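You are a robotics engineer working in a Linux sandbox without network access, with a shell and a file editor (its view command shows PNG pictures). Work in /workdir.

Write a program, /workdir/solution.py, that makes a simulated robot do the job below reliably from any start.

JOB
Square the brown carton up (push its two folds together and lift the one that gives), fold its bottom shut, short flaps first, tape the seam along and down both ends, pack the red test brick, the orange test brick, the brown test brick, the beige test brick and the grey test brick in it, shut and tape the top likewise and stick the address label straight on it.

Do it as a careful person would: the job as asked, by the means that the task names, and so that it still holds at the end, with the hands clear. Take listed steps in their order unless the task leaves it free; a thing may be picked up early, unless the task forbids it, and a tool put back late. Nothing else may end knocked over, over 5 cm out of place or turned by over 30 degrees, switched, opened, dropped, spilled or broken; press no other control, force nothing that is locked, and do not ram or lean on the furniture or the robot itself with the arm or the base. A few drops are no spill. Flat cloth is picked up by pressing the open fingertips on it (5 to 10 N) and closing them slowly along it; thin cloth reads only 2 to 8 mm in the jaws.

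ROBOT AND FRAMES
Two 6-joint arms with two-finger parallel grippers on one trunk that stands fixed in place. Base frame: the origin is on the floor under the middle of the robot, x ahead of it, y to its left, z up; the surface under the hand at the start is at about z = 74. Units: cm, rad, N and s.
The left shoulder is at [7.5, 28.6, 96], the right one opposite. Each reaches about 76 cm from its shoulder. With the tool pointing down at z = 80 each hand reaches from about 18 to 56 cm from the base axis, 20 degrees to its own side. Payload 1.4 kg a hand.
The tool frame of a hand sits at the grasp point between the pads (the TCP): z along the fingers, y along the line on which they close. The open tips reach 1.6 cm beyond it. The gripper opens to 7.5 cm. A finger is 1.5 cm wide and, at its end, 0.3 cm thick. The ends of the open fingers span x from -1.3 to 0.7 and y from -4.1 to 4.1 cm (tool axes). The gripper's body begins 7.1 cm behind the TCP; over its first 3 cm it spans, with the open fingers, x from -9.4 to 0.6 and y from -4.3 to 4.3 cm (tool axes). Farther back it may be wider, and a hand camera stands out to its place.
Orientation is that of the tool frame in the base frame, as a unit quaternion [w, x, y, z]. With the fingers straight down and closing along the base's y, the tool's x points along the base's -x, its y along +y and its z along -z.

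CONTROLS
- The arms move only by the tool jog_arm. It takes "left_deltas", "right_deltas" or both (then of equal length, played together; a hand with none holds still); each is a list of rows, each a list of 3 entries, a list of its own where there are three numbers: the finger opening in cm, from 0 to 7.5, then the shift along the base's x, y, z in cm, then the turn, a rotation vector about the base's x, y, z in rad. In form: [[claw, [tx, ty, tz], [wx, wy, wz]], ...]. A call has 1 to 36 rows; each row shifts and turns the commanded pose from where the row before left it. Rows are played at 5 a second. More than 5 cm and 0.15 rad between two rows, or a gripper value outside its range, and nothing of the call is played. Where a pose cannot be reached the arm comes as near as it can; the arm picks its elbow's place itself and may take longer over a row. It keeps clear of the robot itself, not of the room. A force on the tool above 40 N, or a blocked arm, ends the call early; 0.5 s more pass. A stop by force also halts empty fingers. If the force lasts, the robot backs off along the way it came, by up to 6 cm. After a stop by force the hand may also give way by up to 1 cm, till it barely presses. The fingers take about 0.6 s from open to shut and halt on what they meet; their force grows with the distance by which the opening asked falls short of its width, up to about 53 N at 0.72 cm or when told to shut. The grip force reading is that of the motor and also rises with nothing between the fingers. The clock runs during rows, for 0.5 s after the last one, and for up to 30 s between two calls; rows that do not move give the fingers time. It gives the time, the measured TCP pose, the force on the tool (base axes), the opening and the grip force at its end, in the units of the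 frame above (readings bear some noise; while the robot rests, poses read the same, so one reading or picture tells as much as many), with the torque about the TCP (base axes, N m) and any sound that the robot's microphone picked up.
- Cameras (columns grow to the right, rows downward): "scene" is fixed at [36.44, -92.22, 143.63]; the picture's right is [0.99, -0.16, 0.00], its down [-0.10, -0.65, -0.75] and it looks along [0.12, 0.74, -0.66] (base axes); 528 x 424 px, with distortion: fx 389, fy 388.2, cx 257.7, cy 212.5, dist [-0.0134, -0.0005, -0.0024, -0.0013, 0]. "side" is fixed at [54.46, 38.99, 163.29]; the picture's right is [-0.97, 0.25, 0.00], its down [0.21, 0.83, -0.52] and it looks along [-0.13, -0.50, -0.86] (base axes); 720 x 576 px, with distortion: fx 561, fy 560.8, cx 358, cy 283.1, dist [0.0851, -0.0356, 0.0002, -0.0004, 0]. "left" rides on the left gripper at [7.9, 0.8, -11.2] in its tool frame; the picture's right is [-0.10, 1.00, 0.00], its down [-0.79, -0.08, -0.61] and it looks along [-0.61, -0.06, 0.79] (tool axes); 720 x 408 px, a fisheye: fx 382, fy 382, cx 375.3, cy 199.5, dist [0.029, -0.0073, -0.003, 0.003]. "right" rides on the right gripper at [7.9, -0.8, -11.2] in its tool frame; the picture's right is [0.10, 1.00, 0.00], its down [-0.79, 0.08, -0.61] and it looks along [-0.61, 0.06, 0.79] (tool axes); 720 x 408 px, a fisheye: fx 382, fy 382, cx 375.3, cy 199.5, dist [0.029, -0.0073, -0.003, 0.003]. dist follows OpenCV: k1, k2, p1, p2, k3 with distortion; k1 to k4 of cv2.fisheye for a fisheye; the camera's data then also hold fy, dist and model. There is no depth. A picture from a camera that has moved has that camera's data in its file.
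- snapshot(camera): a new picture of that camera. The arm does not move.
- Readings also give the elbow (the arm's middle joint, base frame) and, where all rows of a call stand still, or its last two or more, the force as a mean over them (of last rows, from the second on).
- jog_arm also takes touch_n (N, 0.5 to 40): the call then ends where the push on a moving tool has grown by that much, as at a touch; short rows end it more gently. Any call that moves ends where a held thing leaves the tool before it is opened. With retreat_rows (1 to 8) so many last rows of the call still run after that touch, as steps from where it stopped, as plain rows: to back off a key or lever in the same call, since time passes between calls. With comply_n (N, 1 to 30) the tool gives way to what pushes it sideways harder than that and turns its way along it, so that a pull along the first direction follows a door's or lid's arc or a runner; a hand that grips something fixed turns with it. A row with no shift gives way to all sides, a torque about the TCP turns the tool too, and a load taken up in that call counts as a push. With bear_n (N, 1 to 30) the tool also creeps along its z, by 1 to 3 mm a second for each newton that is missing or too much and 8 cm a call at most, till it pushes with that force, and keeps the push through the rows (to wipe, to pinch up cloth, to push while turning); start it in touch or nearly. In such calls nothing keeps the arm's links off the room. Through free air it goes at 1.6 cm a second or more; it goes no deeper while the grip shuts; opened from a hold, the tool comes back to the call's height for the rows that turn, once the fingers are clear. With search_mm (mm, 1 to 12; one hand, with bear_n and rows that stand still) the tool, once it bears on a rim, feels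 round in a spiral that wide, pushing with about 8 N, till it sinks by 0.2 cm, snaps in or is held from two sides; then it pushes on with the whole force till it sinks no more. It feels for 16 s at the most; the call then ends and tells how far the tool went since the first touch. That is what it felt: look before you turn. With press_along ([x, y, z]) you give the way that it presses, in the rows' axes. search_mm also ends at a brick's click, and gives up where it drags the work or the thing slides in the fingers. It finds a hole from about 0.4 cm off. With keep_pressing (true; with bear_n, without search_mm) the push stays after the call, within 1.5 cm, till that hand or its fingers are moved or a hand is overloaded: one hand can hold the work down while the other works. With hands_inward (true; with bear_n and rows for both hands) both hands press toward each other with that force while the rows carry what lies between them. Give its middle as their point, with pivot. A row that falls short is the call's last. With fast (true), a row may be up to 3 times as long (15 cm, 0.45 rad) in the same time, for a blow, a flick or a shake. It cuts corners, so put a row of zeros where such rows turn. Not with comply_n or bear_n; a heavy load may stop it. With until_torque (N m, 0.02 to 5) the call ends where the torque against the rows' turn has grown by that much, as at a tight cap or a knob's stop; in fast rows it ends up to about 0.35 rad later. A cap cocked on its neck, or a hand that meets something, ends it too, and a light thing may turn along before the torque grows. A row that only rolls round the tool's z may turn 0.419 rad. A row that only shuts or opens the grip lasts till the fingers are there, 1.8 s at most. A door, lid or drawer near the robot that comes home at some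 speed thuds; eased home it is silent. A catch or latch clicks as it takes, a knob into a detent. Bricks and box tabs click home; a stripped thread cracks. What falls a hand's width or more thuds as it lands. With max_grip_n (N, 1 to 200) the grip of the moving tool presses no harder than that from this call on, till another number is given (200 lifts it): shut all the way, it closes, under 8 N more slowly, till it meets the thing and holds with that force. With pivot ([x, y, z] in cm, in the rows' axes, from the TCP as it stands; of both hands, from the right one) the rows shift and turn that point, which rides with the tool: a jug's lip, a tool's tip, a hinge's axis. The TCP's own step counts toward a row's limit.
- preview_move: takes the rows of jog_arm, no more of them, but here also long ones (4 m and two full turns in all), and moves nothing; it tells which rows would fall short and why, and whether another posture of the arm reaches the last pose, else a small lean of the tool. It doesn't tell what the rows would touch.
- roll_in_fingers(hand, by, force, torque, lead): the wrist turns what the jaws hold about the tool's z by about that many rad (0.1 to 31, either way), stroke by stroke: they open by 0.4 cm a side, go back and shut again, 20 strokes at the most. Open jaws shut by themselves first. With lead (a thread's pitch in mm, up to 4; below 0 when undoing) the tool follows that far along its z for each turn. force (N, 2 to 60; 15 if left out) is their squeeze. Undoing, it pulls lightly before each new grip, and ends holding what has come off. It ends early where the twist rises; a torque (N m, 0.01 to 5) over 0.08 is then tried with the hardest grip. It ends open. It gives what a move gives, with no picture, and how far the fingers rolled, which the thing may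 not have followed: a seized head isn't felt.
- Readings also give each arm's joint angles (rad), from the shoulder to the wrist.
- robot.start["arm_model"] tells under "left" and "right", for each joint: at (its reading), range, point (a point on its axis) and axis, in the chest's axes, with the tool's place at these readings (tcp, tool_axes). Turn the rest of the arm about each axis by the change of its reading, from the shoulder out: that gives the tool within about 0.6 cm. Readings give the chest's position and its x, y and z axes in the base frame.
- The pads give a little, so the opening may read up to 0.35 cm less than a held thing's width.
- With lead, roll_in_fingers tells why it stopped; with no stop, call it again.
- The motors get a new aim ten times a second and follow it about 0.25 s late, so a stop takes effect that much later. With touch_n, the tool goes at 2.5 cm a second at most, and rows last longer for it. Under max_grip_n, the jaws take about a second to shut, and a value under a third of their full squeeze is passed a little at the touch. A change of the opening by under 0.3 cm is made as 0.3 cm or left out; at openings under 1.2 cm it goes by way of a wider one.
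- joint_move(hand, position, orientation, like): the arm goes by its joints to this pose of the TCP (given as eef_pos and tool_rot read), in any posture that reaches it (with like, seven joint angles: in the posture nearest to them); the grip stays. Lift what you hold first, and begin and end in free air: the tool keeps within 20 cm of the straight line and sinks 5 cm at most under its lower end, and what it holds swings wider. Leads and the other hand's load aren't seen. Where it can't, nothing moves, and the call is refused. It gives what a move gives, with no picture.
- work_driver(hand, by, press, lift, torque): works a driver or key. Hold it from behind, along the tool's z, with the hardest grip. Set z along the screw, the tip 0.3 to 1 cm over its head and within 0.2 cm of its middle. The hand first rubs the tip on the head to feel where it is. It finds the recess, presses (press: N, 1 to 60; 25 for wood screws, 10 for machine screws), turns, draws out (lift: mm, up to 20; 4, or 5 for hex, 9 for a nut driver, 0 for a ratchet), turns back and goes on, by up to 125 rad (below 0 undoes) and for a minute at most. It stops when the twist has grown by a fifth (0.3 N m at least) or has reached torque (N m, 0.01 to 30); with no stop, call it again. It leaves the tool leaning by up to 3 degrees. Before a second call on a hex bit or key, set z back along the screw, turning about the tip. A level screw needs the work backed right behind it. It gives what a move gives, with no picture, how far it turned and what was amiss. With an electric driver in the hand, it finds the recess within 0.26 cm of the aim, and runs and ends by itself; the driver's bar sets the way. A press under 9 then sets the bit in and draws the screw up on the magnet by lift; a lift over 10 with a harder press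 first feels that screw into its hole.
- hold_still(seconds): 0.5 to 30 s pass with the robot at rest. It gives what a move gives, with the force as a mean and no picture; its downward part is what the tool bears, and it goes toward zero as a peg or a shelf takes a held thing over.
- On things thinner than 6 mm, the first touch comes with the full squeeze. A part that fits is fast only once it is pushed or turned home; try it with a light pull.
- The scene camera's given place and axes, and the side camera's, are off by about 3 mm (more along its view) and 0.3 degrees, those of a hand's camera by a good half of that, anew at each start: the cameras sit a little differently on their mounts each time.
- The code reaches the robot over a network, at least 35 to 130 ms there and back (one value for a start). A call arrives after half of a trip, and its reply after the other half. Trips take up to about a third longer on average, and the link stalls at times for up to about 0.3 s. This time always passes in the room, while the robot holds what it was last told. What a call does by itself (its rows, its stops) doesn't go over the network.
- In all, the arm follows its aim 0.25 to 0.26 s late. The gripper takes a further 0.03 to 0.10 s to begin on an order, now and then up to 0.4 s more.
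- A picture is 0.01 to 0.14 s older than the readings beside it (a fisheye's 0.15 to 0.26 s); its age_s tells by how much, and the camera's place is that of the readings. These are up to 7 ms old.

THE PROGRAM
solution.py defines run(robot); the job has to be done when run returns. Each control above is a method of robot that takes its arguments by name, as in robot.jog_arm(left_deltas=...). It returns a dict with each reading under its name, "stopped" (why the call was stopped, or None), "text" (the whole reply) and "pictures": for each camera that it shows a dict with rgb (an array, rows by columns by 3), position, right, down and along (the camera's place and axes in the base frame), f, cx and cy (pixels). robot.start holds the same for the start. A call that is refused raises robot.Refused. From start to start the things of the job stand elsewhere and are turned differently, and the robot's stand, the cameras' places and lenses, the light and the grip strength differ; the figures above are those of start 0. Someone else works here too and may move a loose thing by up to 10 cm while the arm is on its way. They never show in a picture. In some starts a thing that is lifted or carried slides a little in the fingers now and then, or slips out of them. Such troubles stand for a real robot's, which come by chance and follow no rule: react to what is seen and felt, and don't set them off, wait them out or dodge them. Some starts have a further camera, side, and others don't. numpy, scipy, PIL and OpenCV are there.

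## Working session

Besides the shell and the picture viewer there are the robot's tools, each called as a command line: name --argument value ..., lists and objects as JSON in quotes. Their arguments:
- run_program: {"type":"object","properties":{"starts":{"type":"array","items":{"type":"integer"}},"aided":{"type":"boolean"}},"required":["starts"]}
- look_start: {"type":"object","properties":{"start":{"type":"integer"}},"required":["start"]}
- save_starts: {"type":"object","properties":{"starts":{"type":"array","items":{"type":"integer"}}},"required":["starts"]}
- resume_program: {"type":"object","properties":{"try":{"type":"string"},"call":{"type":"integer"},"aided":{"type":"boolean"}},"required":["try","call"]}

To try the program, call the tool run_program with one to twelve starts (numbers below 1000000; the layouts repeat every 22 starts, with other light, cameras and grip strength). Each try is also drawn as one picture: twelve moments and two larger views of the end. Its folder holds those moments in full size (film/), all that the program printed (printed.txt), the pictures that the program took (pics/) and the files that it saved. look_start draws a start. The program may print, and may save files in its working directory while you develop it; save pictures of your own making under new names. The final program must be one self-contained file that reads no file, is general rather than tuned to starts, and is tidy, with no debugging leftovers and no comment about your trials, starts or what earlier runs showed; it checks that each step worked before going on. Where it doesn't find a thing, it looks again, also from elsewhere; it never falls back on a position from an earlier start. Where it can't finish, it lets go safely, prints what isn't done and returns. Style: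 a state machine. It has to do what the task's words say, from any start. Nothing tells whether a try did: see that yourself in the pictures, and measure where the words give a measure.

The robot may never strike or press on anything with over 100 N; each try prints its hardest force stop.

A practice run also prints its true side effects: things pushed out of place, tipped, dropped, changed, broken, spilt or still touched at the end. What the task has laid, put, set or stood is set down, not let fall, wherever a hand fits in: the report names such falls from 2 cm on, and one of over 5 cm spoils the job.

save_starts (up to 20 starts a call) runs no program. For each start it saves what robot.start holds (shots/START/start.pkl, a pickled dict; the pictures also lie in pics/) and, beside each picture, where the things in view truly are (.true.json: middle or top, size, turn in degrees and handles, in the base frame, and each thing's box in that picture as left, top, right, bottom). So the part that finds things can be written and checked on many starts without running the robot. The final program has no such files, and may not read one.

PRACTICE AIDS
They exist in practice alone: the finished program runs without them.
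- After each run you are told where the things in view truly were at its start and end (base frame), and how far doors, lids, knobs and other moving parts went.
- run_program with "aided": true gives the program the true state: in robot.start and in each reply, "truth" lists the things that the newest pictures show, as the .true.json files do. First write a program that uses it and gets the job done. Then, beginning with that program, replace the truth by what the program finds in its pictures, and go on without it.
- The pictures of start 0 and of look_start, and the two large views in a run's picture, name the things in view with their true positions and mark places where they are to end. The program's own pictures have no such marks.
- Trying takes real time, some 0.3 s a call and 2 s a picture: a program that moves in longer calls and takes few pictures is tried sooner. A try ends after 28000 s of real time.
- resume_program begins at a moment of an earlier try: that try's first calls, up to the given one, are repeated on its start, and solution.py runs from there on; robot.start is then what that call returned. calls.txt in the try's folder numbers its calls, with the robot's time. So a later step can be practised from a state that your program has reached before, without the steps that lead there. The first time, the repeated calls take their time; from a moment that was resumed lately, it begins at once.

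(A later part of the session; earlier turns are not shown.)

```bash
cd /workdir; cat src/a_base.py src/b_rig.py src/c_clear.py
```

```text
import math
import re

import cv2
import numpy as np
from scipy.optimize import least_squares
from scipy.spatial.transform import Rotation

X, Y, Z = np.eye(3)
HANDS = ("left", "right")
OPEN = 7.5
TABLE = 74.0
TIP = np.array([0, 0, 1.6])


def vec(*v):
    return np.array(v, float)


def unit(v):
    v = np.asarray(v, float)
    return v / np.linalg.norm(v)


def turn(axis, degrees):
    """Rotation matrix about an axis."""
    return Rotation.from_rotvec(unit(axis) * math.radians(degrees)).as_matrix()


def from_rotvec(v):
    return Rotation.from_rotvec(v).as_matrix()


def rotvec(R):
    return Rotation.from_matrix(R).as_rotvec()


def frame(z, x_hint):
    """Tool axes with the fingers along z and the camera's side towards x_hint."""
    z = unit(z)
    x = unit(np.asarray(x_hint, float) - z * np.dot(x_hint, z))
    return np.column_stack([x, np.cross(z, x), z])


def wrap(degrees, period=360.0):
    return (degrees + period / 2) % period - period / 2


class Pose:
    """A place and axes; a * b chains two poses, a(points) maps points."""

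    def __init__(self, p=(0, 0, 0), R=None):
        self.p = np.array(p, float)
        self.R = np.eye(3) if R is None else np.array(R, float)

    def __mul__(self, other):
        return Pose(self.p + self.R @ other.p, self.R @ other.R)

    def __call__(self, points):
        return np.asarray(points, float) @ self.R.T + self.p

    def inv(self):
        return Pose(-self.R.T @ self.p, self.R.T)

    def shifted(self, d):
        return Pose(self.p + np.asarray(d, float), self.R)

    def turned(self, R, about=None):
        about = self.p if about is None else np.asarray(about, float)
        return Pose(about + R @ (self.p - about), R @ self.R)

    def towards(self, other, t):
        return Pose(self.p + t * (other.p - self.p), from_rotvec(t * rotvec(other.R @ self.R.T)) @ self.R)

    def gap(self, other):
        """Distance in cm and angle in degrees to another pose."""
        return np.linalg.norm(other.p - self.p), math.degrees(np.linalg.norm(rotvec(other.R @ self.R.T)))


class Arm:
    """The six joints of one arm in closed form; the left arm mirrors the right."""

    LIMITS = np.array([[-148, 173], [-88, 118], [14, 175], [-88, 88], [2, 178], [-118, 118]], float)
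    RESERVE = np.array([[3, -3], [3, -3], [12, -3], [3, -3], [3, -3], [3, -3]], float)
    SPRINGS = np.radians([8000, 8000, 8000, 1000, 1000, 1000])  # N cm per degree
    UPPER, FORE, FORE_TILT, WRIST, HAND, OFFSET = 26.4, 25.22, 13.76, 7.4, 16.63, 4.4

    def __init__(self, hand):
        self.sign = 1 if hand == "right" else -1
        self.base = vec(6, -30 * self.sign, 96)

    def solve(self, pose):
        """Joint angles in degrees for a pose, and the reach left over in cm."""
        x, _, z = pose.R.T
        wrist = pose.p - self.OFFSET * x - self.HAND * z - self.base
        out = unit(vec(wrist[0], wrist[1], 0))
        pitch = math.atan2(-z[2], z @ out)
        yaw = math.asin(np.clip(z @ np.cross(Z, out), -1, 1))
        under = -math.sin(pitch) * out - math.cos(pitch) * Z
        roll = math.atan2(np.cross(under, x) @ z, under @ x)
        r, h = wrist @ out - 2 - self.WRIST * math.cos(pitch), wrist[2] + self.WRIST * math.sin(pitch)
        span = math.hypot(r, h)
        bend = math.acos(np.clip((span ** 2 - self.UPPER ** 2 - self.FORE ** 2) / (2 * self.UPPER * self.FORE), -1, 1))
        lean = math.atan2(r, h) - math.atan2(self.FORE * math.sin(bend), self.UPPER + self.FORE * math.cos(bend))
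        swing, lean, bend, pitch, yaw, roll = np.degrees([math.atan2(out[1], out[0]), lean, bend, pitch, yaw, roll])
        elbow = bend + self.FORE_TILT
        q = vec(self.sign * swing, lean, elbow, wrap(pitch - lean - elbow + 90), 90 - self.sign * yaw, self.sign * roll)
        return q, self.UPPER + self.FORE - span

    def chain(self, q):
        """The tool's pose at these joint angles, with each joint's axis and a point on it."""
        s = self.sign
        R, at = turn(Z, s * q[0]), self.base
        axes, points = [s * Z], [at]
        links = [(2 * X, Y, q[1]), (self.UPPER * Z, Y, q[2] - 90),
                 (self.FORE * (turn(Y, -self.FORE_TILT) @ X), Y, q[3]),
                 (self.WRIST * X, -s * Z, q[4] - 90), (0 * X, s * X, q[5])]
        for link, axis, angle in links:
            at = at + R @ link
            axes.append(R @ axis)
            points.append(at)
            R = R @ turn(axis, angle)
        tool = Pose(at, R) * Pose((self.HAND, 0, -self.OFFSET), frame(X, -Z))
        return tool, np.array(axes), np.array(points)

    def lean(self, pose, force, at=None):
        """The command under which the soft arm rests at a pose while it exerts a force at a point."""
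        q, _ = self.solve(pose)
        tool, axes, points = self.chain(q)
        at = pose(TIP) if at is None else at
        bent = self.chain(q + np.cross(axes, at - points) @ force / self.SPRINGS)[0]
        return bent * tool.inv() * pose

    def nearest(self, pose):
        """The pose itself if it is within reach, else one that keeps its fingertips and gives up some of its turn."""
        low, high = (self.LIMITS + self.RESERVE).T
        q, spare = self.solve(pose)
        if spare > 0 and (low <= q).all() and (q <= high).all():
            return pose

        def miss(angles):
            tool = self.chain(angles)[0]
            return np.r_[tool(TIP) - pose(TIP), 4 * rotvec(tool.R @ pose.R.T)]

        return self.chain(least_squares(miss, np.clip(q, low + 0.1, high - 0.1), bounds=(low, high), max_nfev=25).x)[0]

    def margin(self, *poses):
        """Degrees to the nearest joint limit over these poses; a cm of spare reach counts as ten."""
        worst = np.inf
        for pose in poses:
            q, spare = self.solve(pose)
            worst = min(worst, (q - self.LIMITS[:, 0]).min(), (self.LIMITS[:, 1] - q).min(), 10 * spare)
        return worst


ARMS = {hand: Arm(hand) for hand in HANDS}


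def tip(R, point):
    """The tool pose with these axes whose fingertips are at a point."""
    return Pose(np.asarray(point, float) - R @ TIP, R)


def heading(azimuth, dip, camera=-Z):
    """Tool axes with the fingers pointing along an azimuth and so many degrees below the horizon."""
    return frame(turn(Z, azimuth) @ turn(Y, dip) @ X, camera)


def plumb(ahead, left):
    """Tool axes with the camera to the left and the fingers pointing down, swung ahead and left by so many degrees."""
    return turn(Y, -ahead) @ turn(X, left) @ frame(-Z, Y)


class Rig:
    """Both arms: keeps track of the poses aimed at and plays paths as rows, with the joints' friction made up for."""

    FRICTION = vec(0.27, 0.9, 0.35, 0.57, 0.47, 0.42)  # degrees by which each joint trails its command
    SAG = vec(0, 0.15, -0.8, 0, 0, 0)

    def __init__(self, robot):
        self.robot = robot
        self.last = robot.start
        self.aim = {h: self.pose(h) for h in HANDS}
        self.sent = dict(self.aim)
        self.drag = {h: np.zeros(6) for h in HANDS}
        self.claw = {h: OPEN for h in HANDS}

    def pose(self, hand):
        w, x, y, z = self.last[hand + "_tool_rot"]
        return Pose(self.last[hand + "_eef_pos"], Rotation.from_quat([x, y, z, w]).as_matrix())

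    def joints(self, hand):
        return np.degrees(np.delete(self.last[hand + "_joint angles"], 2))

    def force(self, hand):
        return np.array(self.last.get(hand + "_mean force", self.last[hand + "_wrist_force"]))

    def width(self, hand):
        return self.last[hand + "_grip_width"]

    def commands(self, hand, poses):
        """What to command for these poses: each joint leads by its friction, in the way that it goes."""
        arm, out = ARMS[hand], []
        low, high = (arm.LIMITS + arm.RESERVE / 2).T
        before = arm.solve(self.aim[hand])[0]
        for pose in poses:
            q = arm.solve(pose)[0]
            self.drag[hand] = np.clip(self.drag[hand] + np.clip(3 * (q - before), -0.7, 0.7), -1, 1)
            out.append(arm.chain(np.clip(q + self.drag[hand] * self.FRICTION + self.SAG, low, high))[0])
            before = q
        return out

    def even(self, paths):
        """The same paths with every step that is too long for a row split up."""
        out, before = {h: [] for h in paths}, dict(self.aim)
        for step in zip(*paths.values()):
            gaps = [before[h].gap(pose) for h, (pose, _) in zip(paths, step)]
            n = max(1, *(math.ceil(max(d / 3.6, a / 6.5)) for d, a in gaps))
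            for h, (pose, claw) in zip(paths, step):
                out[h] += [(before[h].towards(pose, (i + 1) / n), claw) for i in range(n)]
                before[h] = pose
        return out

    def play(self, paths, **options):
        """Plays, for each hand named, a list of (pose, opening), one a row. Tells whether all rows ran."""
        paths = {h: [(ARMS[h].nearest(pose), claw) for pose, claw in path] for h, path in paths.items()}
        count = max(len(path) for path in paths.values())
        paths = self.even({h: list(path) + [path[-1]] * (count - len(path)) for h, path in paths.items()})
        count = max(len(path) for path in paths.values())
        calls = -(-count // 36)
        size = -(-count // calls)
        for first in range(0, count, size):
            parts = {h: path[first:first + size] for h, path in paths.items()}
            sent = {h: self.commands(h, [pose for pose, _ in part]) for h, part in parts.items()}
            rows = {h + "_deltas": [[float(claw), (b.p - a.p).tolist(), rotvec(b.R @ a.R.T).tolist()]
                                    for a, b, (_, claw) in zip([self.sent[h]] + sent[h], sent[h], part)]
                    for h, part in parts.items()}
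            self.last = self.robot.jog_arm(**rows, **options)
            short = re.search(r"out of reach.*?row (\d+)", self.last["text"])
            row = int(short[1]) - 1 if short else -1
            for hand, part in parts.items():
                self.aim[hand], self.sent[hand], self.claw[hand] = part[row][0], sent[hand][row], part[row][1]
                if self.last["stopped"]:
                    self.aim[hand] = self.sent[hand] = self.pose(hand)
            if self.last["stopped"] or short:
                return False
        return True

    def move(self, speed=3.0, spin=6.0, rest=1, claws=None, options=None, **goals):
        """Takes the hands named through their poses in straight lines, in step with each other."""
        goals = {h: [g] if isinstance(g, Pose) else list(g) for h, g in goals.items()}
        claws = {**self.claw, **(claws or {})}
        paths = {h: [] for h in goals}
        here = dict(self.aim)
        for k in range(max(len(g) for g in goals.values())):
            there = {h: g[min(k, len(g) - 1)] for h, g in goals.items()}
            gaps = [here[h].gap(there[h]) for h in goals]
            n = max(1, *(math.ceil(max(d / speed, a / spin) - 1e-6) for d, a in gaps))
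            for h in goals:
                paths[h] += [(here[h].towards(there[h], (i + 1) / n), claws[h]) for i in range(n)]
            here = there
        return self.play({h: path + [path[-1]] * rest for h, path in paths.items()}, **(options or {}))

    def grip(self, hand, claw, rows=3, **options):
        return self.play({hand: [(self.aim[hand], claw)] * rows}, **options)

    def wait(self, seconds):
        self.last = self.robot.hold_still(seconds=seconds)

    def settle(self, tries=2, within=0.2, **goals):
        """Corrects the command till the tools are read at their goals."""
        for _ in range(tries):
            gaps = {h: self.pose(h).gap(g) for h, g in goals.items()}
            fixes = {h: Pose(self.aim[h].p + g.p - self.pose(h).p, g.R @ self.pose(h).R.T @ self.aim[h].R)
                     for h, g in goals.items() if gaps[h][0] > within or gaps[h][1] > 1.5}
            if not fixes:
                break
            self.move(**fixes)

    def swing(self, hand, pose, like=None):
        """Goes to a pose by the joints."""
        x, y, z, w = Rotation.from_matrix(pose.R).as_quat()
        extra = {} if like is None else {"like": np.insert(np.radians(like), 2, 0.0).tolist()}
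        self.last = self.robot.joint_move(hand=hand, position=pose.p.tolist(), orientation=[w, x, y, z], **extra)
        self.aim[hand] = self.sent[hand] = pose


class Block:
    """An upright or tilted box that the hands keep clear of."""

    def __init__(self, pose, size):
        self.pose, self.half = pose, np.asarray(size, float) / 2

    def distance(self, points):
        q = np.abs(self.pose.inv()(points)) - self.half
        return np.linalg.norm(np.maximum(q, 0), axis=-1) + np.minimum(q.max(-1), 0)


def finger_balls(opening):
    """Spheres (x, y, z, radius) in the tool frame that fill the two wedge-shaped fingers."""
    balls = []
    for t in np.linspace(0, 1, 9):
        r = 0.15 + 1.2 * t
        for x in np.linspace(0.7 - r, -1.3 - 8.1 * t + r, 2 + int(4 * t)):
            balls += [(x, side * (opening / 2 + r), 1.45 - 8.4 * t, r) for side in (1, -1)]
    return np.array(balls)


def arm_balls(hand, pose, opening):
    """Spheres in the base frame that fill the fingers, the hand, its camera, the wrist and the forearm."""
    arm = ARMS[hand]
    own = [(x, y, -8.6, 1.6) for x in (-7.9, -5.6, -3.2, -0.9) for y in (-2.8, 0, 2.8)]
    own += [(-4.4, 0, z, 3.1) for z in (-11.5, -14)]
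    own += [(x, -0.1 * arm.sign * x, -11.8, 0.7) for x in np.linspace(0, 7, 6)] + [(8.6, -0.8 * arm.sign, -12.1, 2.0)]
    balls = np.vstack([finger_balls(opening), own])
    balls[:, :3] = pose(balls[:, :3])
    _, axes, at = arm.chain(arm.solve(pose)[0])
    up, fore = -arm.sign * axes[4], unit(turn(axes[2], arm.FORE_TILT) @ (at[3] - at[2]))
    rest = [(*at[4], 3.6), (*(at[4] + 4 * up), 3.4), (*(at[4] + 7.5 * up), 3.0), (*at[3], 4.0)]
    rest += [(*(at[3] - t * fore), 3.2) for t in np.linspace(4, 24, 6)]
    return np.vstack([balls, rest])


def clearance(balls, blocks):
    """The least gap between spheres and blocks."""
    return min(((block.distance(balls[:, :3]) - balls[:, 3]).min() for block in blocks), default=np.inf)
```

```bash
cd /workdir; cat src/e_job.py dev/common.py dev/harness.py; cat exps/e47.py; cat dev/x dev/o
```

```text
LENGTH, WIDTH, WALL, FLAP = 24.7, 17.7, 10.1, 8.6  # the carton's outside
SHORT, LONG = 12.2, 8.7  # from the middle to the hinges of the short and the long flaps
ROLLER = 1.2
GUN_WEIGHT = 5.0


def on_flap(out, angle, radius, lift=0.0):
    """A point over a flap's outer face and that face's normal, in the frame of the carton's upper opening.

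    out is the way that the flap's wall faces; angle is 0 for an open flap and 90 for a shut one."""
    hinge = LONG * out if out[0] else SHORT * out - 0.4 * Z
    fold = turn(np.cross(out, Z), angle)
    return hinge + fold @ (radius * Z + lift * out), fold @ out


def yaw_of(pose):
    return math.degrees(math.atan2(pose.R[1, 0], pose.R[0, 0]))


def level(point, yaw):
    return Pose(point, turn(Z, yaw))


class Job:
    def __init__(self, robot, rig):
        self.robot, self.rig = robot, rig

    def at(self, hand, R, point, force=(0, 0, 0)):
        """The command that holds the fingertips at a point of the carton, pushing with a force."""
        return ARMS[hand].lean(self.box * tip(R, point), self.box.R @ vec(*force))

    def bearing(self, pose, force):
        """The command with which the left hand exerts a force at a pose, or as much of it as the soft arm allows."""
        force = self.box.R @ vec(*force)
        reach = pose.gap(ARMS["left"].lean(pose, force))[0]
        return ARMS["left"].lean(pose, force * min(1.0, 8.4 / max(reach, 1e-6)))

    def bear_down(self, pose, push):
        """Presses the left fingertips down at a pose, from the height at which they are read to be."""
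        self.rest = pose.shifted((self.rig.pose("left")(TIP) - pose(TIP)) * Z)
        self.rig.move(left=self.bearing(self.rest, (0, 0, -push)), speed=1, rest=2)

    # ---- standing the carton up

    def tip_up(self, lying, depth, bend):
        """Pinches the upper flap of the lying carton and stands the carton on its far end at the work place.

        lying is the middle of its walls, and depth is how far the far end lies from there."""
        rig = self.rig

        def pinch(middle, angle, bent):
            walls = middle * Pose(R=turn(Y, angle))
            return walls * Pose((-WALL / 2, 0, LONG), turn(Y, -bent)) * Pose((-6.8, 0, 0), frame(X, -Y))

        grip = pinch(lying, 0, -15)
        ahead = grip.shifted(-5 * lying.R[:, 0] - 1.4 * Z)
        rig.move(right=[Pose(ahead.p + 8 * Z, rig.aim["right"].towards(ahead, 0.8).R), ahead], claws={"right": OPEN})
        rig.move(right=grip.shifted(-1.4 * Z), speed=1.5)
        rig.move(right=grip.shifted(-0.5 * Z), speed=0.7, claws={"right": 0}, rest=3)
        self.note("pinched")
        edge_from = lying * Pose((depth, 0, -WIDTH / 2))
        edge_to = self.place * Pose((-WIDTH / 2, 0, 0))
        path = []
        for part, angle, bent, lift in ((0.25, 20, -10, 2), (0.65, 40, -8, 2.5), (1, 55, -7, 2), (1, 57, -5, -0.7),
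                                        (1, 68, 0.1 * bend, -0.7), (1, 80, 0.6 * bend, -0.7), (1, 90, bend, -0.7)):
            edge = edge_from.towards(edge_to, part).shifted(lift * Z)
            path.append(pinch(edge * Pose(turn(Y, angle) @ vec(-depth, 0, WIDTH / 2)), angle, bent))
        rig.move(right=path, speed=1.2, spin=4, rest=2)
        self.note("stood")
        rig.grip("right", 5)
        out = path[-1].shifted(-6 * path[-1].R[:, 2]).turned(turn(self.place.R[:, 1], -15))
        rig.move(right=[out, Pose((30, -46, 110), heading(0, 45))])

    # ---- flaps

    def poke(self, hand, side, angle, push=0.0, lift=0.5):
        """The closed fingertips on the short flap at the left (side 1) or the right (side -1)."""
        point, normal = on_flap(side * Y, angle, 6.5, lift)
        if hand == "left":
            R = heading(-75, np.interp(angle, [0, 90], [28, 38]))
        elif side < 0:
            R = plumb(np.interp(angle, [0, 90, 148], [32, 18, 10]), np.interp(angle, [0, 90, 148], [5, -22, -32]))
        else:
            R = plumb(np.interp(angle, [40, 90, 148], [25, 18, 10]), np.interp(angle, [40, 90, 148], [-18, -5, 8]))
        return self.at(hand, R, point, -push * normal)

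    def short_flaps(self, deepest):
        rig = self.rig
        ready = {"left": self.poke("left", 1, 0, lift=3), "right": self.poke("right", -1, 0, lift=3)}
        rig.move(**{h: [p.shifted(6 * Z), p] for h, p in ready.items()}, claws={"left": 0, "right": 0})
        sweep = ((0, 0), (15, 3), (30, 4), (50, 4), (70, 4), (88, 3))
        rig.move(left=[self.poke("left", 1, a, f) for a, f in sweep],
                 right=[self.poke("right", -1, a, f) for a, f in sweep], speed=1)
        self.note("both")
        rig.move(right=[self.poke("right", -1, a, 4) for a in (110, 125, deepest)], speed=1)
        rig.wait(8)
        self.note("right over")
        rig.move(right=[self.poke("right", -1, a) for a in (120, 90, 65)],
                 left=[self.poke("left", 1, a) for a in (70, 45, 25)], speed=1.5)
        back = self.at("left", heading(-75, 35), (0, LENGTH / 2 + 0.5, -3))
        rig.move(left=[self.poke("left", 1, 0, lift=4), back.shifted(2 * self.box.R[:, 1]), back])
        rig.move(right=[self.poke("right", 1, 40, lift=5), self.poke("right", 1, 40)])
        rig.move(right=[self.poke("right", 1, a, 4) for a in (65, 90, 110, 125, deepest)], speed=1)
        rig.wait(8)
        self.note("left over")
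        rig.move(right=[self.poke("right", 1, a) for a in (120, 90, 65)], speed=1.5)
        rig.move(right=rig.aim["right"].shifted(8 * Z), left=back.shifted(6 * self.box.R[:, 1] + 8 * Z))

    def on_near(self, across, height, dip, force=(0, 0, 0)):
        return self.at("right", heading(12, dip), (across, -3, height), force)

    def on_far(self, angle, roll, opening=0.0, radius=7.0, force=(0, 0, 0), along=8.0, dip=20):
        """The left hand with its far finger on the far flap, rolled with it by so much."""
        rolled = turn(-Y, roll)
        point = on_flap(X, angle, radius, 0.17)[0] + along * Y - rolled @ X * max(opening, 0.35) / 2
        return self.at("left", rolled @ heading(-90, dip), point, force)

    def long_flaps(self):
        rig = self.rig
        ready = self.on_far(0, 0, along=15)
        rig.move(right=[self.on_near(-12, 14, 45), self.on_near(-12, 7.3, 45)], left=[ready.shifted(3 * Z), ready],
                 claws={"right": 0, "left": OPEN})
        rig.move(left=self.on_far(0, 0), speed=1.5)
        rig.move(left=self.on_far(0, 0, force=(0, 0, -1)), claws={"left": 0}, rest=3)
        self.note("pinched")
        held = rig.pose("left").inv() * self.box

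        def follow():
            moved = rig.pose("left") * held
            shift = rig.pose("left")(TIP) - (self.box * held.inv())(TIP)
            self.box = self.box.turned(turn(Z, wrap(yaw_of(moved) - yaw_of(self.box))), (self.box * held.inv())(TIP)).shifted(shift * [1, 1, 0])
            self.note("follow %s %.0f" % (self.box.p, yaw_of(self.box)))

        rig.move(right=[self.on_near(-9, 7.3, 45, (2, 0, 0)), self.on_near(-5.5, 6.5, 45, (6, 0, -2))],
                 left=[self.on_far(0, 0, force=(-2, 0, -1)), self.on_far(0, 0, force=(-6, 0, -1))], speed=1, rest=2)
        self.note("near 1")
        rig.move(right=self.on_near(-3, 4, 50, (4, 0, -5)), left=self.on_far(0, 0, force=(-4, 0, -1)), speed=1, rest=2)
        follow()
        rig.move(right=self.on_near(-3, 0.3, 55, (0, 0, -8)), left=self.on_far(0, 0, force=(0, 0, -1)), speed=1, rest=2)
        follow()
        rig.move(left=[self.on_far(a, a + 6, force=(0, 0, -1)) for a in (20, 40, 60, 72)], speed=1, spin=5, rest=15)
        self.note("far 72")
        rig.move(left=[self.on_far(a, a, force=(0, 0, -1)) for a in (58, 45)], speed=1, spin=5)
        rig.play({"left": [(self.on_far(45, roll, w, 7.5, (-1, 0, -1)), w)
                           for roll, w in zip(np.linspace(45, 0, 10), np.linspace(1.5, 6, 10))]})
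        self.note("opened")
        for angle, dip, push, w in ((45, 24, 0, 6), (60, 30, 4, 5), (75, 36, 5, 4), (90, 42, 6, 4)):
            normal = on_flap(X, angle, 0)[1]
            rig.move(left=self.on_far(angle, 0, w, 7, -push * normal, 6, dip).shifted(0.6 * Z), claws={"left": w}, speed=1)
        for _ in range(2):
            self.bear_down(self.box * tip(heading(-90, 42), (0, 6, 0)), 11)
        self.note("pressed")
        rig.move(right=[self.on_near(-5, 6, 50), self.on_near(-10, 12, 50).shifted(-8 * Y)])

    # ---- tape

    def roller(self, along, height, slope, force=(0, 0, 0)):
        """The command for the gun's roller at a point over the seam; slope is the handle's, 90 when upright."""
        nose = -(turn(X, slope) @ Y)
        gun = self.box * Pose((0, along, height), np.column_stack([nose, np.cross(-X, nose), -X]))
        arm = ARMS["right"]
        pose = arm.lean(gun * self.gun_grip, self.box.R @ vec(*force), gun.p)
        return arm.lean(pose, GUN_WEIGHT * Z, gun((-12, 5, 0)))

    def round_edge(self, side, angle, slope, push):
        """The roller on the carton's upper edge at one end; angle is 0 on the top and 90 on the wall."""
        normal = turn(X, -side * angle) @ Z
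        _, along, height = vec(0, side * LENGTH / 2, 0.17) + ROLLER * normal
        return self.roller(along, height, slope, -push * normal)

    def tape(self, tail=5.5):
        rig, end = self.rig, LENGTH / 2 + ROLLER

        def straddle(sideways):
            return self.bearing(self.rest, (0, sideways, -11))

        rig.move(right=[self.roller(-end - 5, 2, 95), self.roller(-end - 2, -tail, 105)])
        rig.move(right=self.roller(-end, -tail, 105), speed=0.7)
        rig.move(right=self.roller(-end, -tail, 105, (0, 4, 0)), left=straddle(-3), speed=0.5, rest=2)
        self.note("on wall", ["scene"])
        rig.move(right=self.roller(-end, 0, 105, (0, 4, 1)), speed=0.4)
        self.note("wall up", ["scene"])
        rig.move(right=[self.round_edge(-1, a, h, f) for a, h, f in ((60, 100, 4), (30, 92, 5), (0, 85, 7))],
                 left=[straddle(-2.5), straddle(-1.5), straddle(0)], speed=0.4, spin=3)
        self.note("edge", ["scene"])
        rig.move(right=self.roller(-3, 1.37, 80, (0, 1, -9)), speed=0.6)
        self.note("half", ["scene"])

        def hold(height, force=(0, 0, 0)):
            return self.at("left", heading(-120, 24), (6.3, 8, height), force)

        rig.move(left=[self.at("left", heading(-90, 38), (0, 5, 2)), hold(3)], speed=1.5)
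        rig.move(left=[hold(0.6), hold(0.6, (0, 0, -3))], claws={"left": 0}, speed=1)
        self.bear_down(hold(0.6), 9)
        self.note("hold", ["scene"])
        rig.move(right=[self.roller(4, 1.37, 50, (0, 1, -9)), self.roller(10, 1.37, 30, (0, 1, -8))], speed=0.6, spin=3)
        self.note("top", ["scene"])
        edge = ((0, 25, 6), (30, 22, 4), (60, 20, 4), (90, 18, 4))
        rig.move(right=[self.round_edge(1, a, h, f) for a, h, f in edge],
                 left=[self.bearing(self.rest, (0, 3 * a / 90, -9)) for a, _, _ in edge], speed=0.4, spin=3)
        self.note("edge", ["scene"])
        rig.move(right=self.roller(end, -tail, 18, (0, -4, -1)), speed=0.4)
        self.note("down", ["scene"])
        rig.move(right=self.roller(end + 0.3, -tail, 18), left=self.bearing(self.rest, (0, 0, -3)), speed=0.5)
        rig.move(left=[hold(5), self.at("left", heading(-110, 20), (12, 26, 12)), Pose((44, 22, 98), heading(-70, 25))])
        self.note("free", ["left"])
        for slope in (45, 60, 72):
            rig.move(right=self.roller(end + 0.3, -tail, slope), speed=1, spin=3)
            self.note("tilt %d" % slope, ["left"])
        rig.move(right=self.roller(end + 6, -tail, 72), speed=0.7)
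        self.note("cut", ["left"])
        rig.move(right=self.roller(end + 6, 8, 65))
        self.note("up", ["left"])


def make_job(spy,rig):
    job=Job(spy,rig); job.note=lambda tag,cams=(): report(spy,tag,cams); spy.verbose=False
    return job


def gun_grip(g, nose_side, at=-20.3, dz=-0.4):
    g = math.radians(g)
    return Pose((at, 3.2, dz), frame((math.sin(g), 0, -math.cos(g)), (1 if nose_side else -1, 0, 0)))


def gun_upright(p, u, h):
    h = math.radians(h); x = -(math.cos(h) * u + math.sin(h) * Z); s = np.cross(Z, u)
    return Pose(p, np.column_stack([x, np.cross(s, x), s]))


def gun_lying(handle, yaw):
    R = turn(Z, yaw)
    return Pose(vec(handle[0], handle[1], 76.9) + R @ vec(23.3, -3.2, 0), R)


def show(spy, name):
    for t in T(spy, name): print('   ', {k: v for k, v in t.items() if k not in ('box',)})


def true_gun(spy, guess):
    """Full true pose of the gun from centre, handle and tilt (guess picks the branch)."""
    t = T(spy, 'red tape gun')[0]
    c, hd = np.array(t['centre']), np.array(t['handles'][0])
    def res(w):
        R = from_rotvec(w) @ guess.R
        return np.r_[R @ vec(9.34, 1.70, 0) - (c - hd), (R[2, 2] - math.cos(math.radians(t['tilt']))) * 9, 0.5 * w]
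    R = from_rotvec(least_squares(res, np.zeros(3)).x) @ guess.R
    return Pose(c + R @ vec(13.96, -4.9, 0), R)


def pinch(c,u,ang,s,bend,sign=-1,beta=0):
    v=np.cross(u,Z); Rc=turn(u,ang); hinge=c+Rc@(-5.05*v+8.7*Z)+s*u
    Rf=turn(u,ang-bend)
    z=Rf@(math.cos(math.radians(beta))*v+math.sin(math.radians(beta))*u); n=Rf@Z*sign
    return Pose(hinge-Rf@v*6.8,np.column_stack([np.cross(n,z),n,z]))


def aim(az,el,xh): e=math.radians(el); return frame(math.cos(e)*(turn(Z,az)@X)-math.sin(e)*Z,xh)


def on(out,half,dz,th,r,off):
    t=math.radians(th); n=math.cos(t)*out+math.sin(t)*Z
    return half*out+dz*Z+r*(math.cos(t)*Z-math.sin(t)*out)+off*n, n


def true_box(spy,cams=('side','scene'),top=92.7):
    seen=report(spy,'box',cams); t=seen['brown carton inside']
    return Pose((*t['top'][:2],top),turn(Z,wrap(t['yaw']+90,180)))
def long_flaps(spy,rig,box):
    R=ARMS['right']; L=ARMS['left']
    def at(h,Rt,p,f=(0,0,0)): return ARMS[h].lean(box*tip(Rt,p),box.R@vec(*f))
    def near(x,z,el,f=(0,0,0)): return at('right',aim(22,el,-Z),(x,2.5,z),f)
    def far(th,roll,w,r=5.6,f=(0,0,0),back=0):
        p,n=on(X,8.7,0,th,r,.17); Q=turn(-Y,roll)
        return at('left',Q@aim(-90,20,-Z),p+(8+back)*Y-Q@X*max(w,.35)/2,f)
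    ready=far(0,0,0,back=7)
    rig.move(right=[near(-12,14,45),near(-12,7,45)],left=[ready.shifted(3*Z),ready],claws={'right':0,'left':7.5}); rig.settle(right=near(-12,7,45),left=ready)
    rig.move(left=rig.aim['left'].shifted(-7*box.R[:,1]),speed=1.5); report(spy,'ready',['side'])
    rig.move(left=far(0,0,0,f=(0,0,-2)),claws={'left':0},rest=3); report(spy,'pinched')
    rig.move(right=[near(-9,7,45,(2,0,0)),near(-5,6.5,45,(6,0,-2))],left=[far(0,0,0,f=(-1,0,-2)),far(0,0,0,f=(-4,0,-2))],speed=1,rest=2); report(spy,'near 1')
    rig.move(right=near(-3,4,50,(4,0,-5)),left=far(0,0,0,f=(-3,0,-2)),speed=1,rest=2); report(spy,'near 2')
    rig.move(right=near(-2.8,.3,55,(0,0,-7)),left=far(0,0,0,f=(0,0,-2)),speed=1,rest=2); report(spy,'near 3',['side'])
    rig.move(left=[far(t,t+6,0,f=(0,0,-2)) for t in (20,40,56)],speed=1,spin=5,rest=2); report(spy,'far 56',['side'])
    rig.play({'left':[(far(52,roll,w,f=(-1,0,-2)),w) for roll,w in zip(np.linspace(56,0,12),np.linspace(1.5,7.5,12))]}); report(spy,'opened',['side'])
    rig.move(left=[far(70,0,7.5,5.3,(-1,0,-6)),far(90,0,7.5,4.9,(0,0,-13))],speed=1,rest=2); report(spy,'pressed')
    rig.move(right=[near(-5,6,50),near(-10,12,50).shifted(-8*Y)]); report(spy,'held',['side'])


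def fetch_gun(spy,rig,handle=(39.5,-56.9),yaw=10):
    G=gun_lying(handle,yaw); A=gun_grip(20,False); B=gun_grip(15,True,at=-19.3)
    rig.move(right=[(G*A).shifted([0,0,14]),(G*A).shifted([0,0,6])],claws={'right':5.5}); rig.settle(right=(G*A).shifted([0,0,6]))
    rig.move(right=rig.aim['right'].shifted([0,0,-6]),speed=1.5); rig.settle(right=G*A)
    rig.grip('right',0)
    rig.move(right=rig.aim['right'].shifted([0,0,4]),speed=1,rest=2)
    S=gun_lying((37,-66),50)
    rig.move(right=(S*A).shifted([0,0,4]),speed=2,spin=5)
    rig.move(right=(S*A).shifted([0,0,0.3]),speed=1,rest=2); rig.settle(right=S*A)
    rig.grip('right',5.5)
    rig.move(right=rig.aim['right'].shifted([0,0,9]))
    report(spy,'staged',['right'])
    t=T(spy,'red tape gun')[0]; S=gun_lying(t['handles'][0],t['yaw'] if abs(wrap(t['yaw']-60))<90 else t['yaw']+180)
    up=(S*B).shifted([0,0,9])
    mid=Pose(up.p,turn(Z,-90)@(S*gun_grip(0,False)).R)
    rig.move(right=[mid,up],spin=8); rig.settle(right=up)
    rig.move(right=rig.aim['right'].shifted([0,0,-9]),speed=1.5); rig.settle(right=S*B)
    rig.grip('right',0)
    rig.move(right=rig.aim['right'].shifted([0,0,6]),speed=1,rest=2)


def long_flaps2(spy,rig,box):
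    def at(h,Rt,p,f=(0,0,0)): return ARMS[h].lean(box*tip(Rt,p),box.R@vec(*f))
    def near(x,z,el,f=(0,0,0)): return at('right',aim(22,el,-Z),(x,2.5,z),f)
    def far(th,roll,w,r=7,f=(0,0,0),back=0,el=20):
        p,n=on(X,8.7,0,th,r,.17); Q=turn(-Y,roll)
        return at('left',Q@aim(-90,el,-Z),p+(8+back)*Y-Q@X*max(w,.35)/2,f)
    def log(tag,cams=()):
        P=box.inv()*rig.pose('left'); A=box.inv()*rig.aim['left']; w=rig.width('left')
        print(tag,'fingers',P((0,w/2,1.6)).round(1),P((0,-w/2,1.6)).round(1),'aim',A(TIP).round(1),'F',rig.force('left').round(),'right',(box.inv()*rig.pose('right'))(TIP).round(1)); report(spy,tag,cams)
    ready=far(0,0,0,back=7)
    rig.move(right=[near(-12,14,45),near(-12,7.3,45)],left=[ready.shifted(3*Z),ready],claws={'right':0,'left':7.5}); log('ready')
    rig.move(left=far(0,0,0),speed=1.5); log('in',['side'])
    rig.move(left=far(0,0,0,f=(0,0,-1)),claws={'left':0},rest=3); log('pinched')
    rig.move(right=[near(-9,7.3,45,(2,0,0)),near(-5.5,6.5,45,(6,0,-2))],left=[far(0,0,0,f=(-2,0,-1)),far(0,0,0,f=(-6,0,-1))],speed=1,rest=2); log('near 1')
    rig.move(right=near(-3,4,50,(4,0,-5)),left=far(0,0,0,f=(-4,0,-1)),speed=1,rest=2); log('near 2')
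    rig.move(right=near(-3,.3,55,(0,0,-8)),left=far(0,0,0,f=(0,0,-1)),speed=1,rest=2); log('near 3')
    rig.move(left=[far(t,t+6,0,f=(0,0,-1)) for t in (20,40,60,72)],speed=1,spin=5,rest=15); log('far 72',['side'])
    rig.move(left=[far(t,t,0,f=(0,0,-1)) for t in (58,45)],speed=1,spin=5); log('far 45')
    rig.play({'left':[(far(45,roll,w,7.5,f=(-1,0,-1)),w) for roll,w in zip(np.linspace(45,0,10),np.linspace(1.5,6,10))]}); log('opened',['side'])
    for th,el,f,w in ((60,26,4,5),(75,32,5.5,4),(90,38,7,4),(90,38,11,4)):
        n=on(X,8.7,0,th,7,0)[1]
        rig.move(left=far(th,0,w,7,-f*n,el=el).shifted(.6*Z),claws={'left':w},speed=1,rest=2); log('pressed %d'%th)
    rig.move(right=[near(-5,6,50),near(-10,12,50).shifted(-8*Y)]); log('held',['side','left'])


def gun_tools(spy,rig,box):
    B=Pose(*spy.extra['B']); u=box.R[:,1]; R=ARMS['right']
    def P(s,z,h,f=(0,0,0),v=0):
        G=gun_upright(box((v,s,z)),u,h); return R.lean(R.lean(G*B,box.R@vec(*f),G.p),5*Z,G((-12,5,0)))
    def log(tag,cams=()):
        seen=report(spy,tag,cams); G=rig.pose('right')*B.inv(); g=box.inv()*G
        t=box.inv()*true_gun(spy,G) if T(spy,'red tape gun') else g
        print('   roller true',t.p.round(1),t.R[:,2],'h %.0f'%math.degrees(math.atan2(-t.R[2,0],-t.R[1,0])),'read',g.p.round(1),'F',rig.force('right').round()); return box*t
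    return P,log


def gun_true_grip(spy,rig,job):
    job.gun_grip=gun_grip(15,True,at=-19.3)
    rig.move(right=rig.aim['right'].shifted(14*Z)); rig.move(right=job.roller(-20,3,90),spin=5)
    report(spy,'upright',['scene']); t=true_gun(spy,rig.pose('right')*job.gun_grip.inv())
    job.gun_grip=B=t.inv()*rig.pose('right'); spy.extra['B']=(B.p,B.R); print('B',B.p)
def gun_note(spy,rig,job):
    def note(tag,cams=()):
        report(spy,tag,cams); G=rig.pose('right')*job.gun_grip.inv(); g=job.box.inv()*G
        t=job.box.inv()*true_gun(spy,G) if T(spy,'red tape gun') else g
        print('      roller true',t.p.round(1),t.R[:,2],'h %.0f'%math.degrees(math.atan2(-t.R[2,0],-t.R[1,0])),'read',g.p.round(1),'left',(job.box.inv()*rig.pose('left'))(TIP).round(1))
    job.note=note


# ---------------------------------------------------------------- dev harness
import pickle as _pk, os as _os, glob as _glob, time as _time, sys as _sys
np.set_printoptions(precision=2, suppress=True, linewidth=200)
_LOG = open('log.txt', 'w', buffering=1)
_print = print
def print(*a, **k): _print(*a, **k, file=_LOG)
_STD = ('time:', 'left_', 'right_', 'chest ', 'right joints', 'left joints', 'taken')


class Spy:
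    def __init__(self, robot):
        self._r = robot; self.start = robot.start; self.Refused = robot.Refused; self.n = 0; self.truth = robot.start.get('truth'); self.verbose = True; self.hist = []; self.rig = None; self.extra = {}

    def __getattr__(self, name):
        f = getattr(self._r, name)

        def call(**kw):
            self.flush()
            r = f(**kw)
            self.n += 1
            if r.get('truth') is not None: self.truth = r['truth']
            self.pending = self.n
            if name not in ('snapshot', 'preview_move'):
                notes = [l for l in r['text'].split('\n') if l.strip() and not l.startswith(_STD)]
                if self.verbose or notes or r['stopped']:
                    hs = [h for h in HANDS if h + '_deltas' in kw or kw.get('hand') == h] or HANDS
                    print('#%d t%.0f %s' % (self.n, r['time'], name[:3]), ' | '.join('%s p%s F%s w%.2f' % (h[0], np.round(r[h + '_eef_pos'], 1), np.round(r.get(h + '_mean force', r[h + '_wrist_force']), 0), r[h + '_grip_width']) for h in hs), ' // '.join(notes).replace('the force on the tool changed by as much as was asked','TOUCH').replace("; the commanded pose now lies on the row's line, as far along as the tool got",' (aim on line)')[:400])
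            elif name == 'preview_move':
                print('#%d preview' % self.n, r['text'][:500])
            return r
        return call

    pending = None

    def flush(self):
        if self.pending and self.rig is not None:
            n = self.pending; self.pending = None
            self.saved[n] = _pk.dumps(dict(aim={h: (self.rig.aim[h].p, self.rig.aim[h].R) for h in HANDS}, sent={h: (self.rig.sent[h].p, self.rig.sent[h].R) for h in HANDS}, drag=self.rig.drag, claw=self.rig.claw, extra=self.extra, last={k: v for k, v in self.rig.last.items() if k not in ('pictures', 'truth', 'arm_model')}))

    def dump(self):
        self.flush()
        _pk.dump((self.model, self.saved), open('ckpt.pkl', 'wb'))


def boot(robot):
    spy = Spy(robot); spy.saved = {}
    if RESUME:
        spy.model, saved = _pk.load(open(_glob.glob('/workdir/runs/%03d_*/ckpt.pkl' % RESUME[0])[0], 'rb'))
        spy.n = RESUME[1]; spy.saved = {k: v for k, v in saved.items() if k <= spy.n}
        st = _pk.loads(saved[spy.n]); spy.extra = st['extra']
        rig = Rig(spy); rig.aim = {h: Pose(*st['aim'][h]) for h in HANDS}; rig.claw = st['claw']; rig.sent = {h: Pose(*st.get('sent', st['aim'])[h]) for h in HANDS}; rig.drag = st.get('drag', rig.drag)
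        if 'left_eef_pos' not in rig.last: rig.last = st['last']
    else:
        spy.model = {k: robot.start[k] for k in ('arm_model', 'chest position')}
        rig = Rig(spy)
    spy.rig = rig
    return spy, rig


def T(spy, name):
    th = spy.truth['things'] if isinstance(spy.truth, dict) else spy.truth
    return [t for t in th if t['name'] == name]


def report(spy, tag='', cams=()):
    seen = {}
    for c in cams:
        spy.snapshot(camera=c)
        for t in (spy.truth['things'] if isinstance(spy.truth, dict) else spy.truth or []): seen[t['name']] = t
    if not cams:
        for t in (spy.truth['things'] if isinstance(spy.truth, dict) else spy.truth or []): seen[t['name']] = t
    out = []
    for n, t in sorted(seen.items()):
        if 'now' in t: out.append('%s %.0f' % (''.join(w[0] if w != 'back' else 'k' for w in n.split()[2:]), t['now']))
    for n in ('brown carton', 'red tape gun'):
        if n in seen: t = seen[n]; out.append('%s %s yaw %s tilt %s' % (n[-6:], t['centre'], t.get('yaw'), t.get('tilt')))
    print('   TRUE', tag, '; '.join(out))
    return seen


def run(robot):
    spy, rig = boot(robot)
    try:
        experiment(spy, rig)
    finally:
        spy.dump()
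def experiment(spy, rig):
    job=make_job(spy,rig); job.box=level((41.2,-26.0,92.7),19)
    rig.move(left=job.on_far(90,0,4,7,(0,0,-6),6,42).shifted(.6*Z),speed=1)
    for _ in range(2): job.bear_down(job.box*tip(heading(-90,42),(0,6,0)),11); job.note('bear')
    rig.move(right=[job.on_near(-5, 6, 50), job.on_near(-10, 12, 50).shifted(-8 * Y)])
    rig.move(right=Pose((33,-48,103),rig.aim['right'].R)); fetch_gun(spy,rig)
    job.box=true_box(spy); print(job.box.p,yaw_of(job.box))
    gun_true_grip(spy,rig,job); spy.extra['rest']=(job.rest.p,job.rest.R); gun_note(spy,rig,job); job.note('start')
    print('CALL',spy.n)
    job.tape()
#!/bin/bash
# usage: dev/x [try call] < experiment source
cd /workdir; mkdir -p exps; n=$(ls exps | wc -l); cat > exps/e$n.py
if [ -n "$1" ]; then R="($((10#$1)), $2)"; else R=None; fi
(cat src/a_base.py src/b_rig.py $(ls src/[c-z]_*.py) dev/harness.py $(ls dev/common.py 2>/dev/null) exps/e$n.py; echo; echo "RESUME = $R") > solution.py; python3 -m py_compile solution.py && echo built e$n
#!/bin/bash
# print the latest log, trimmed
cd /workdir; cat $(dev/l)/log.txt | sed -E 's/stops so far: [0-9]+, the hardest at [0-9]+ N( .. )?//' | grep -v '^#[0-9]* t[0-9]* \(jog\|hol\) .* $' | cut -c1-${1:-220}
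```

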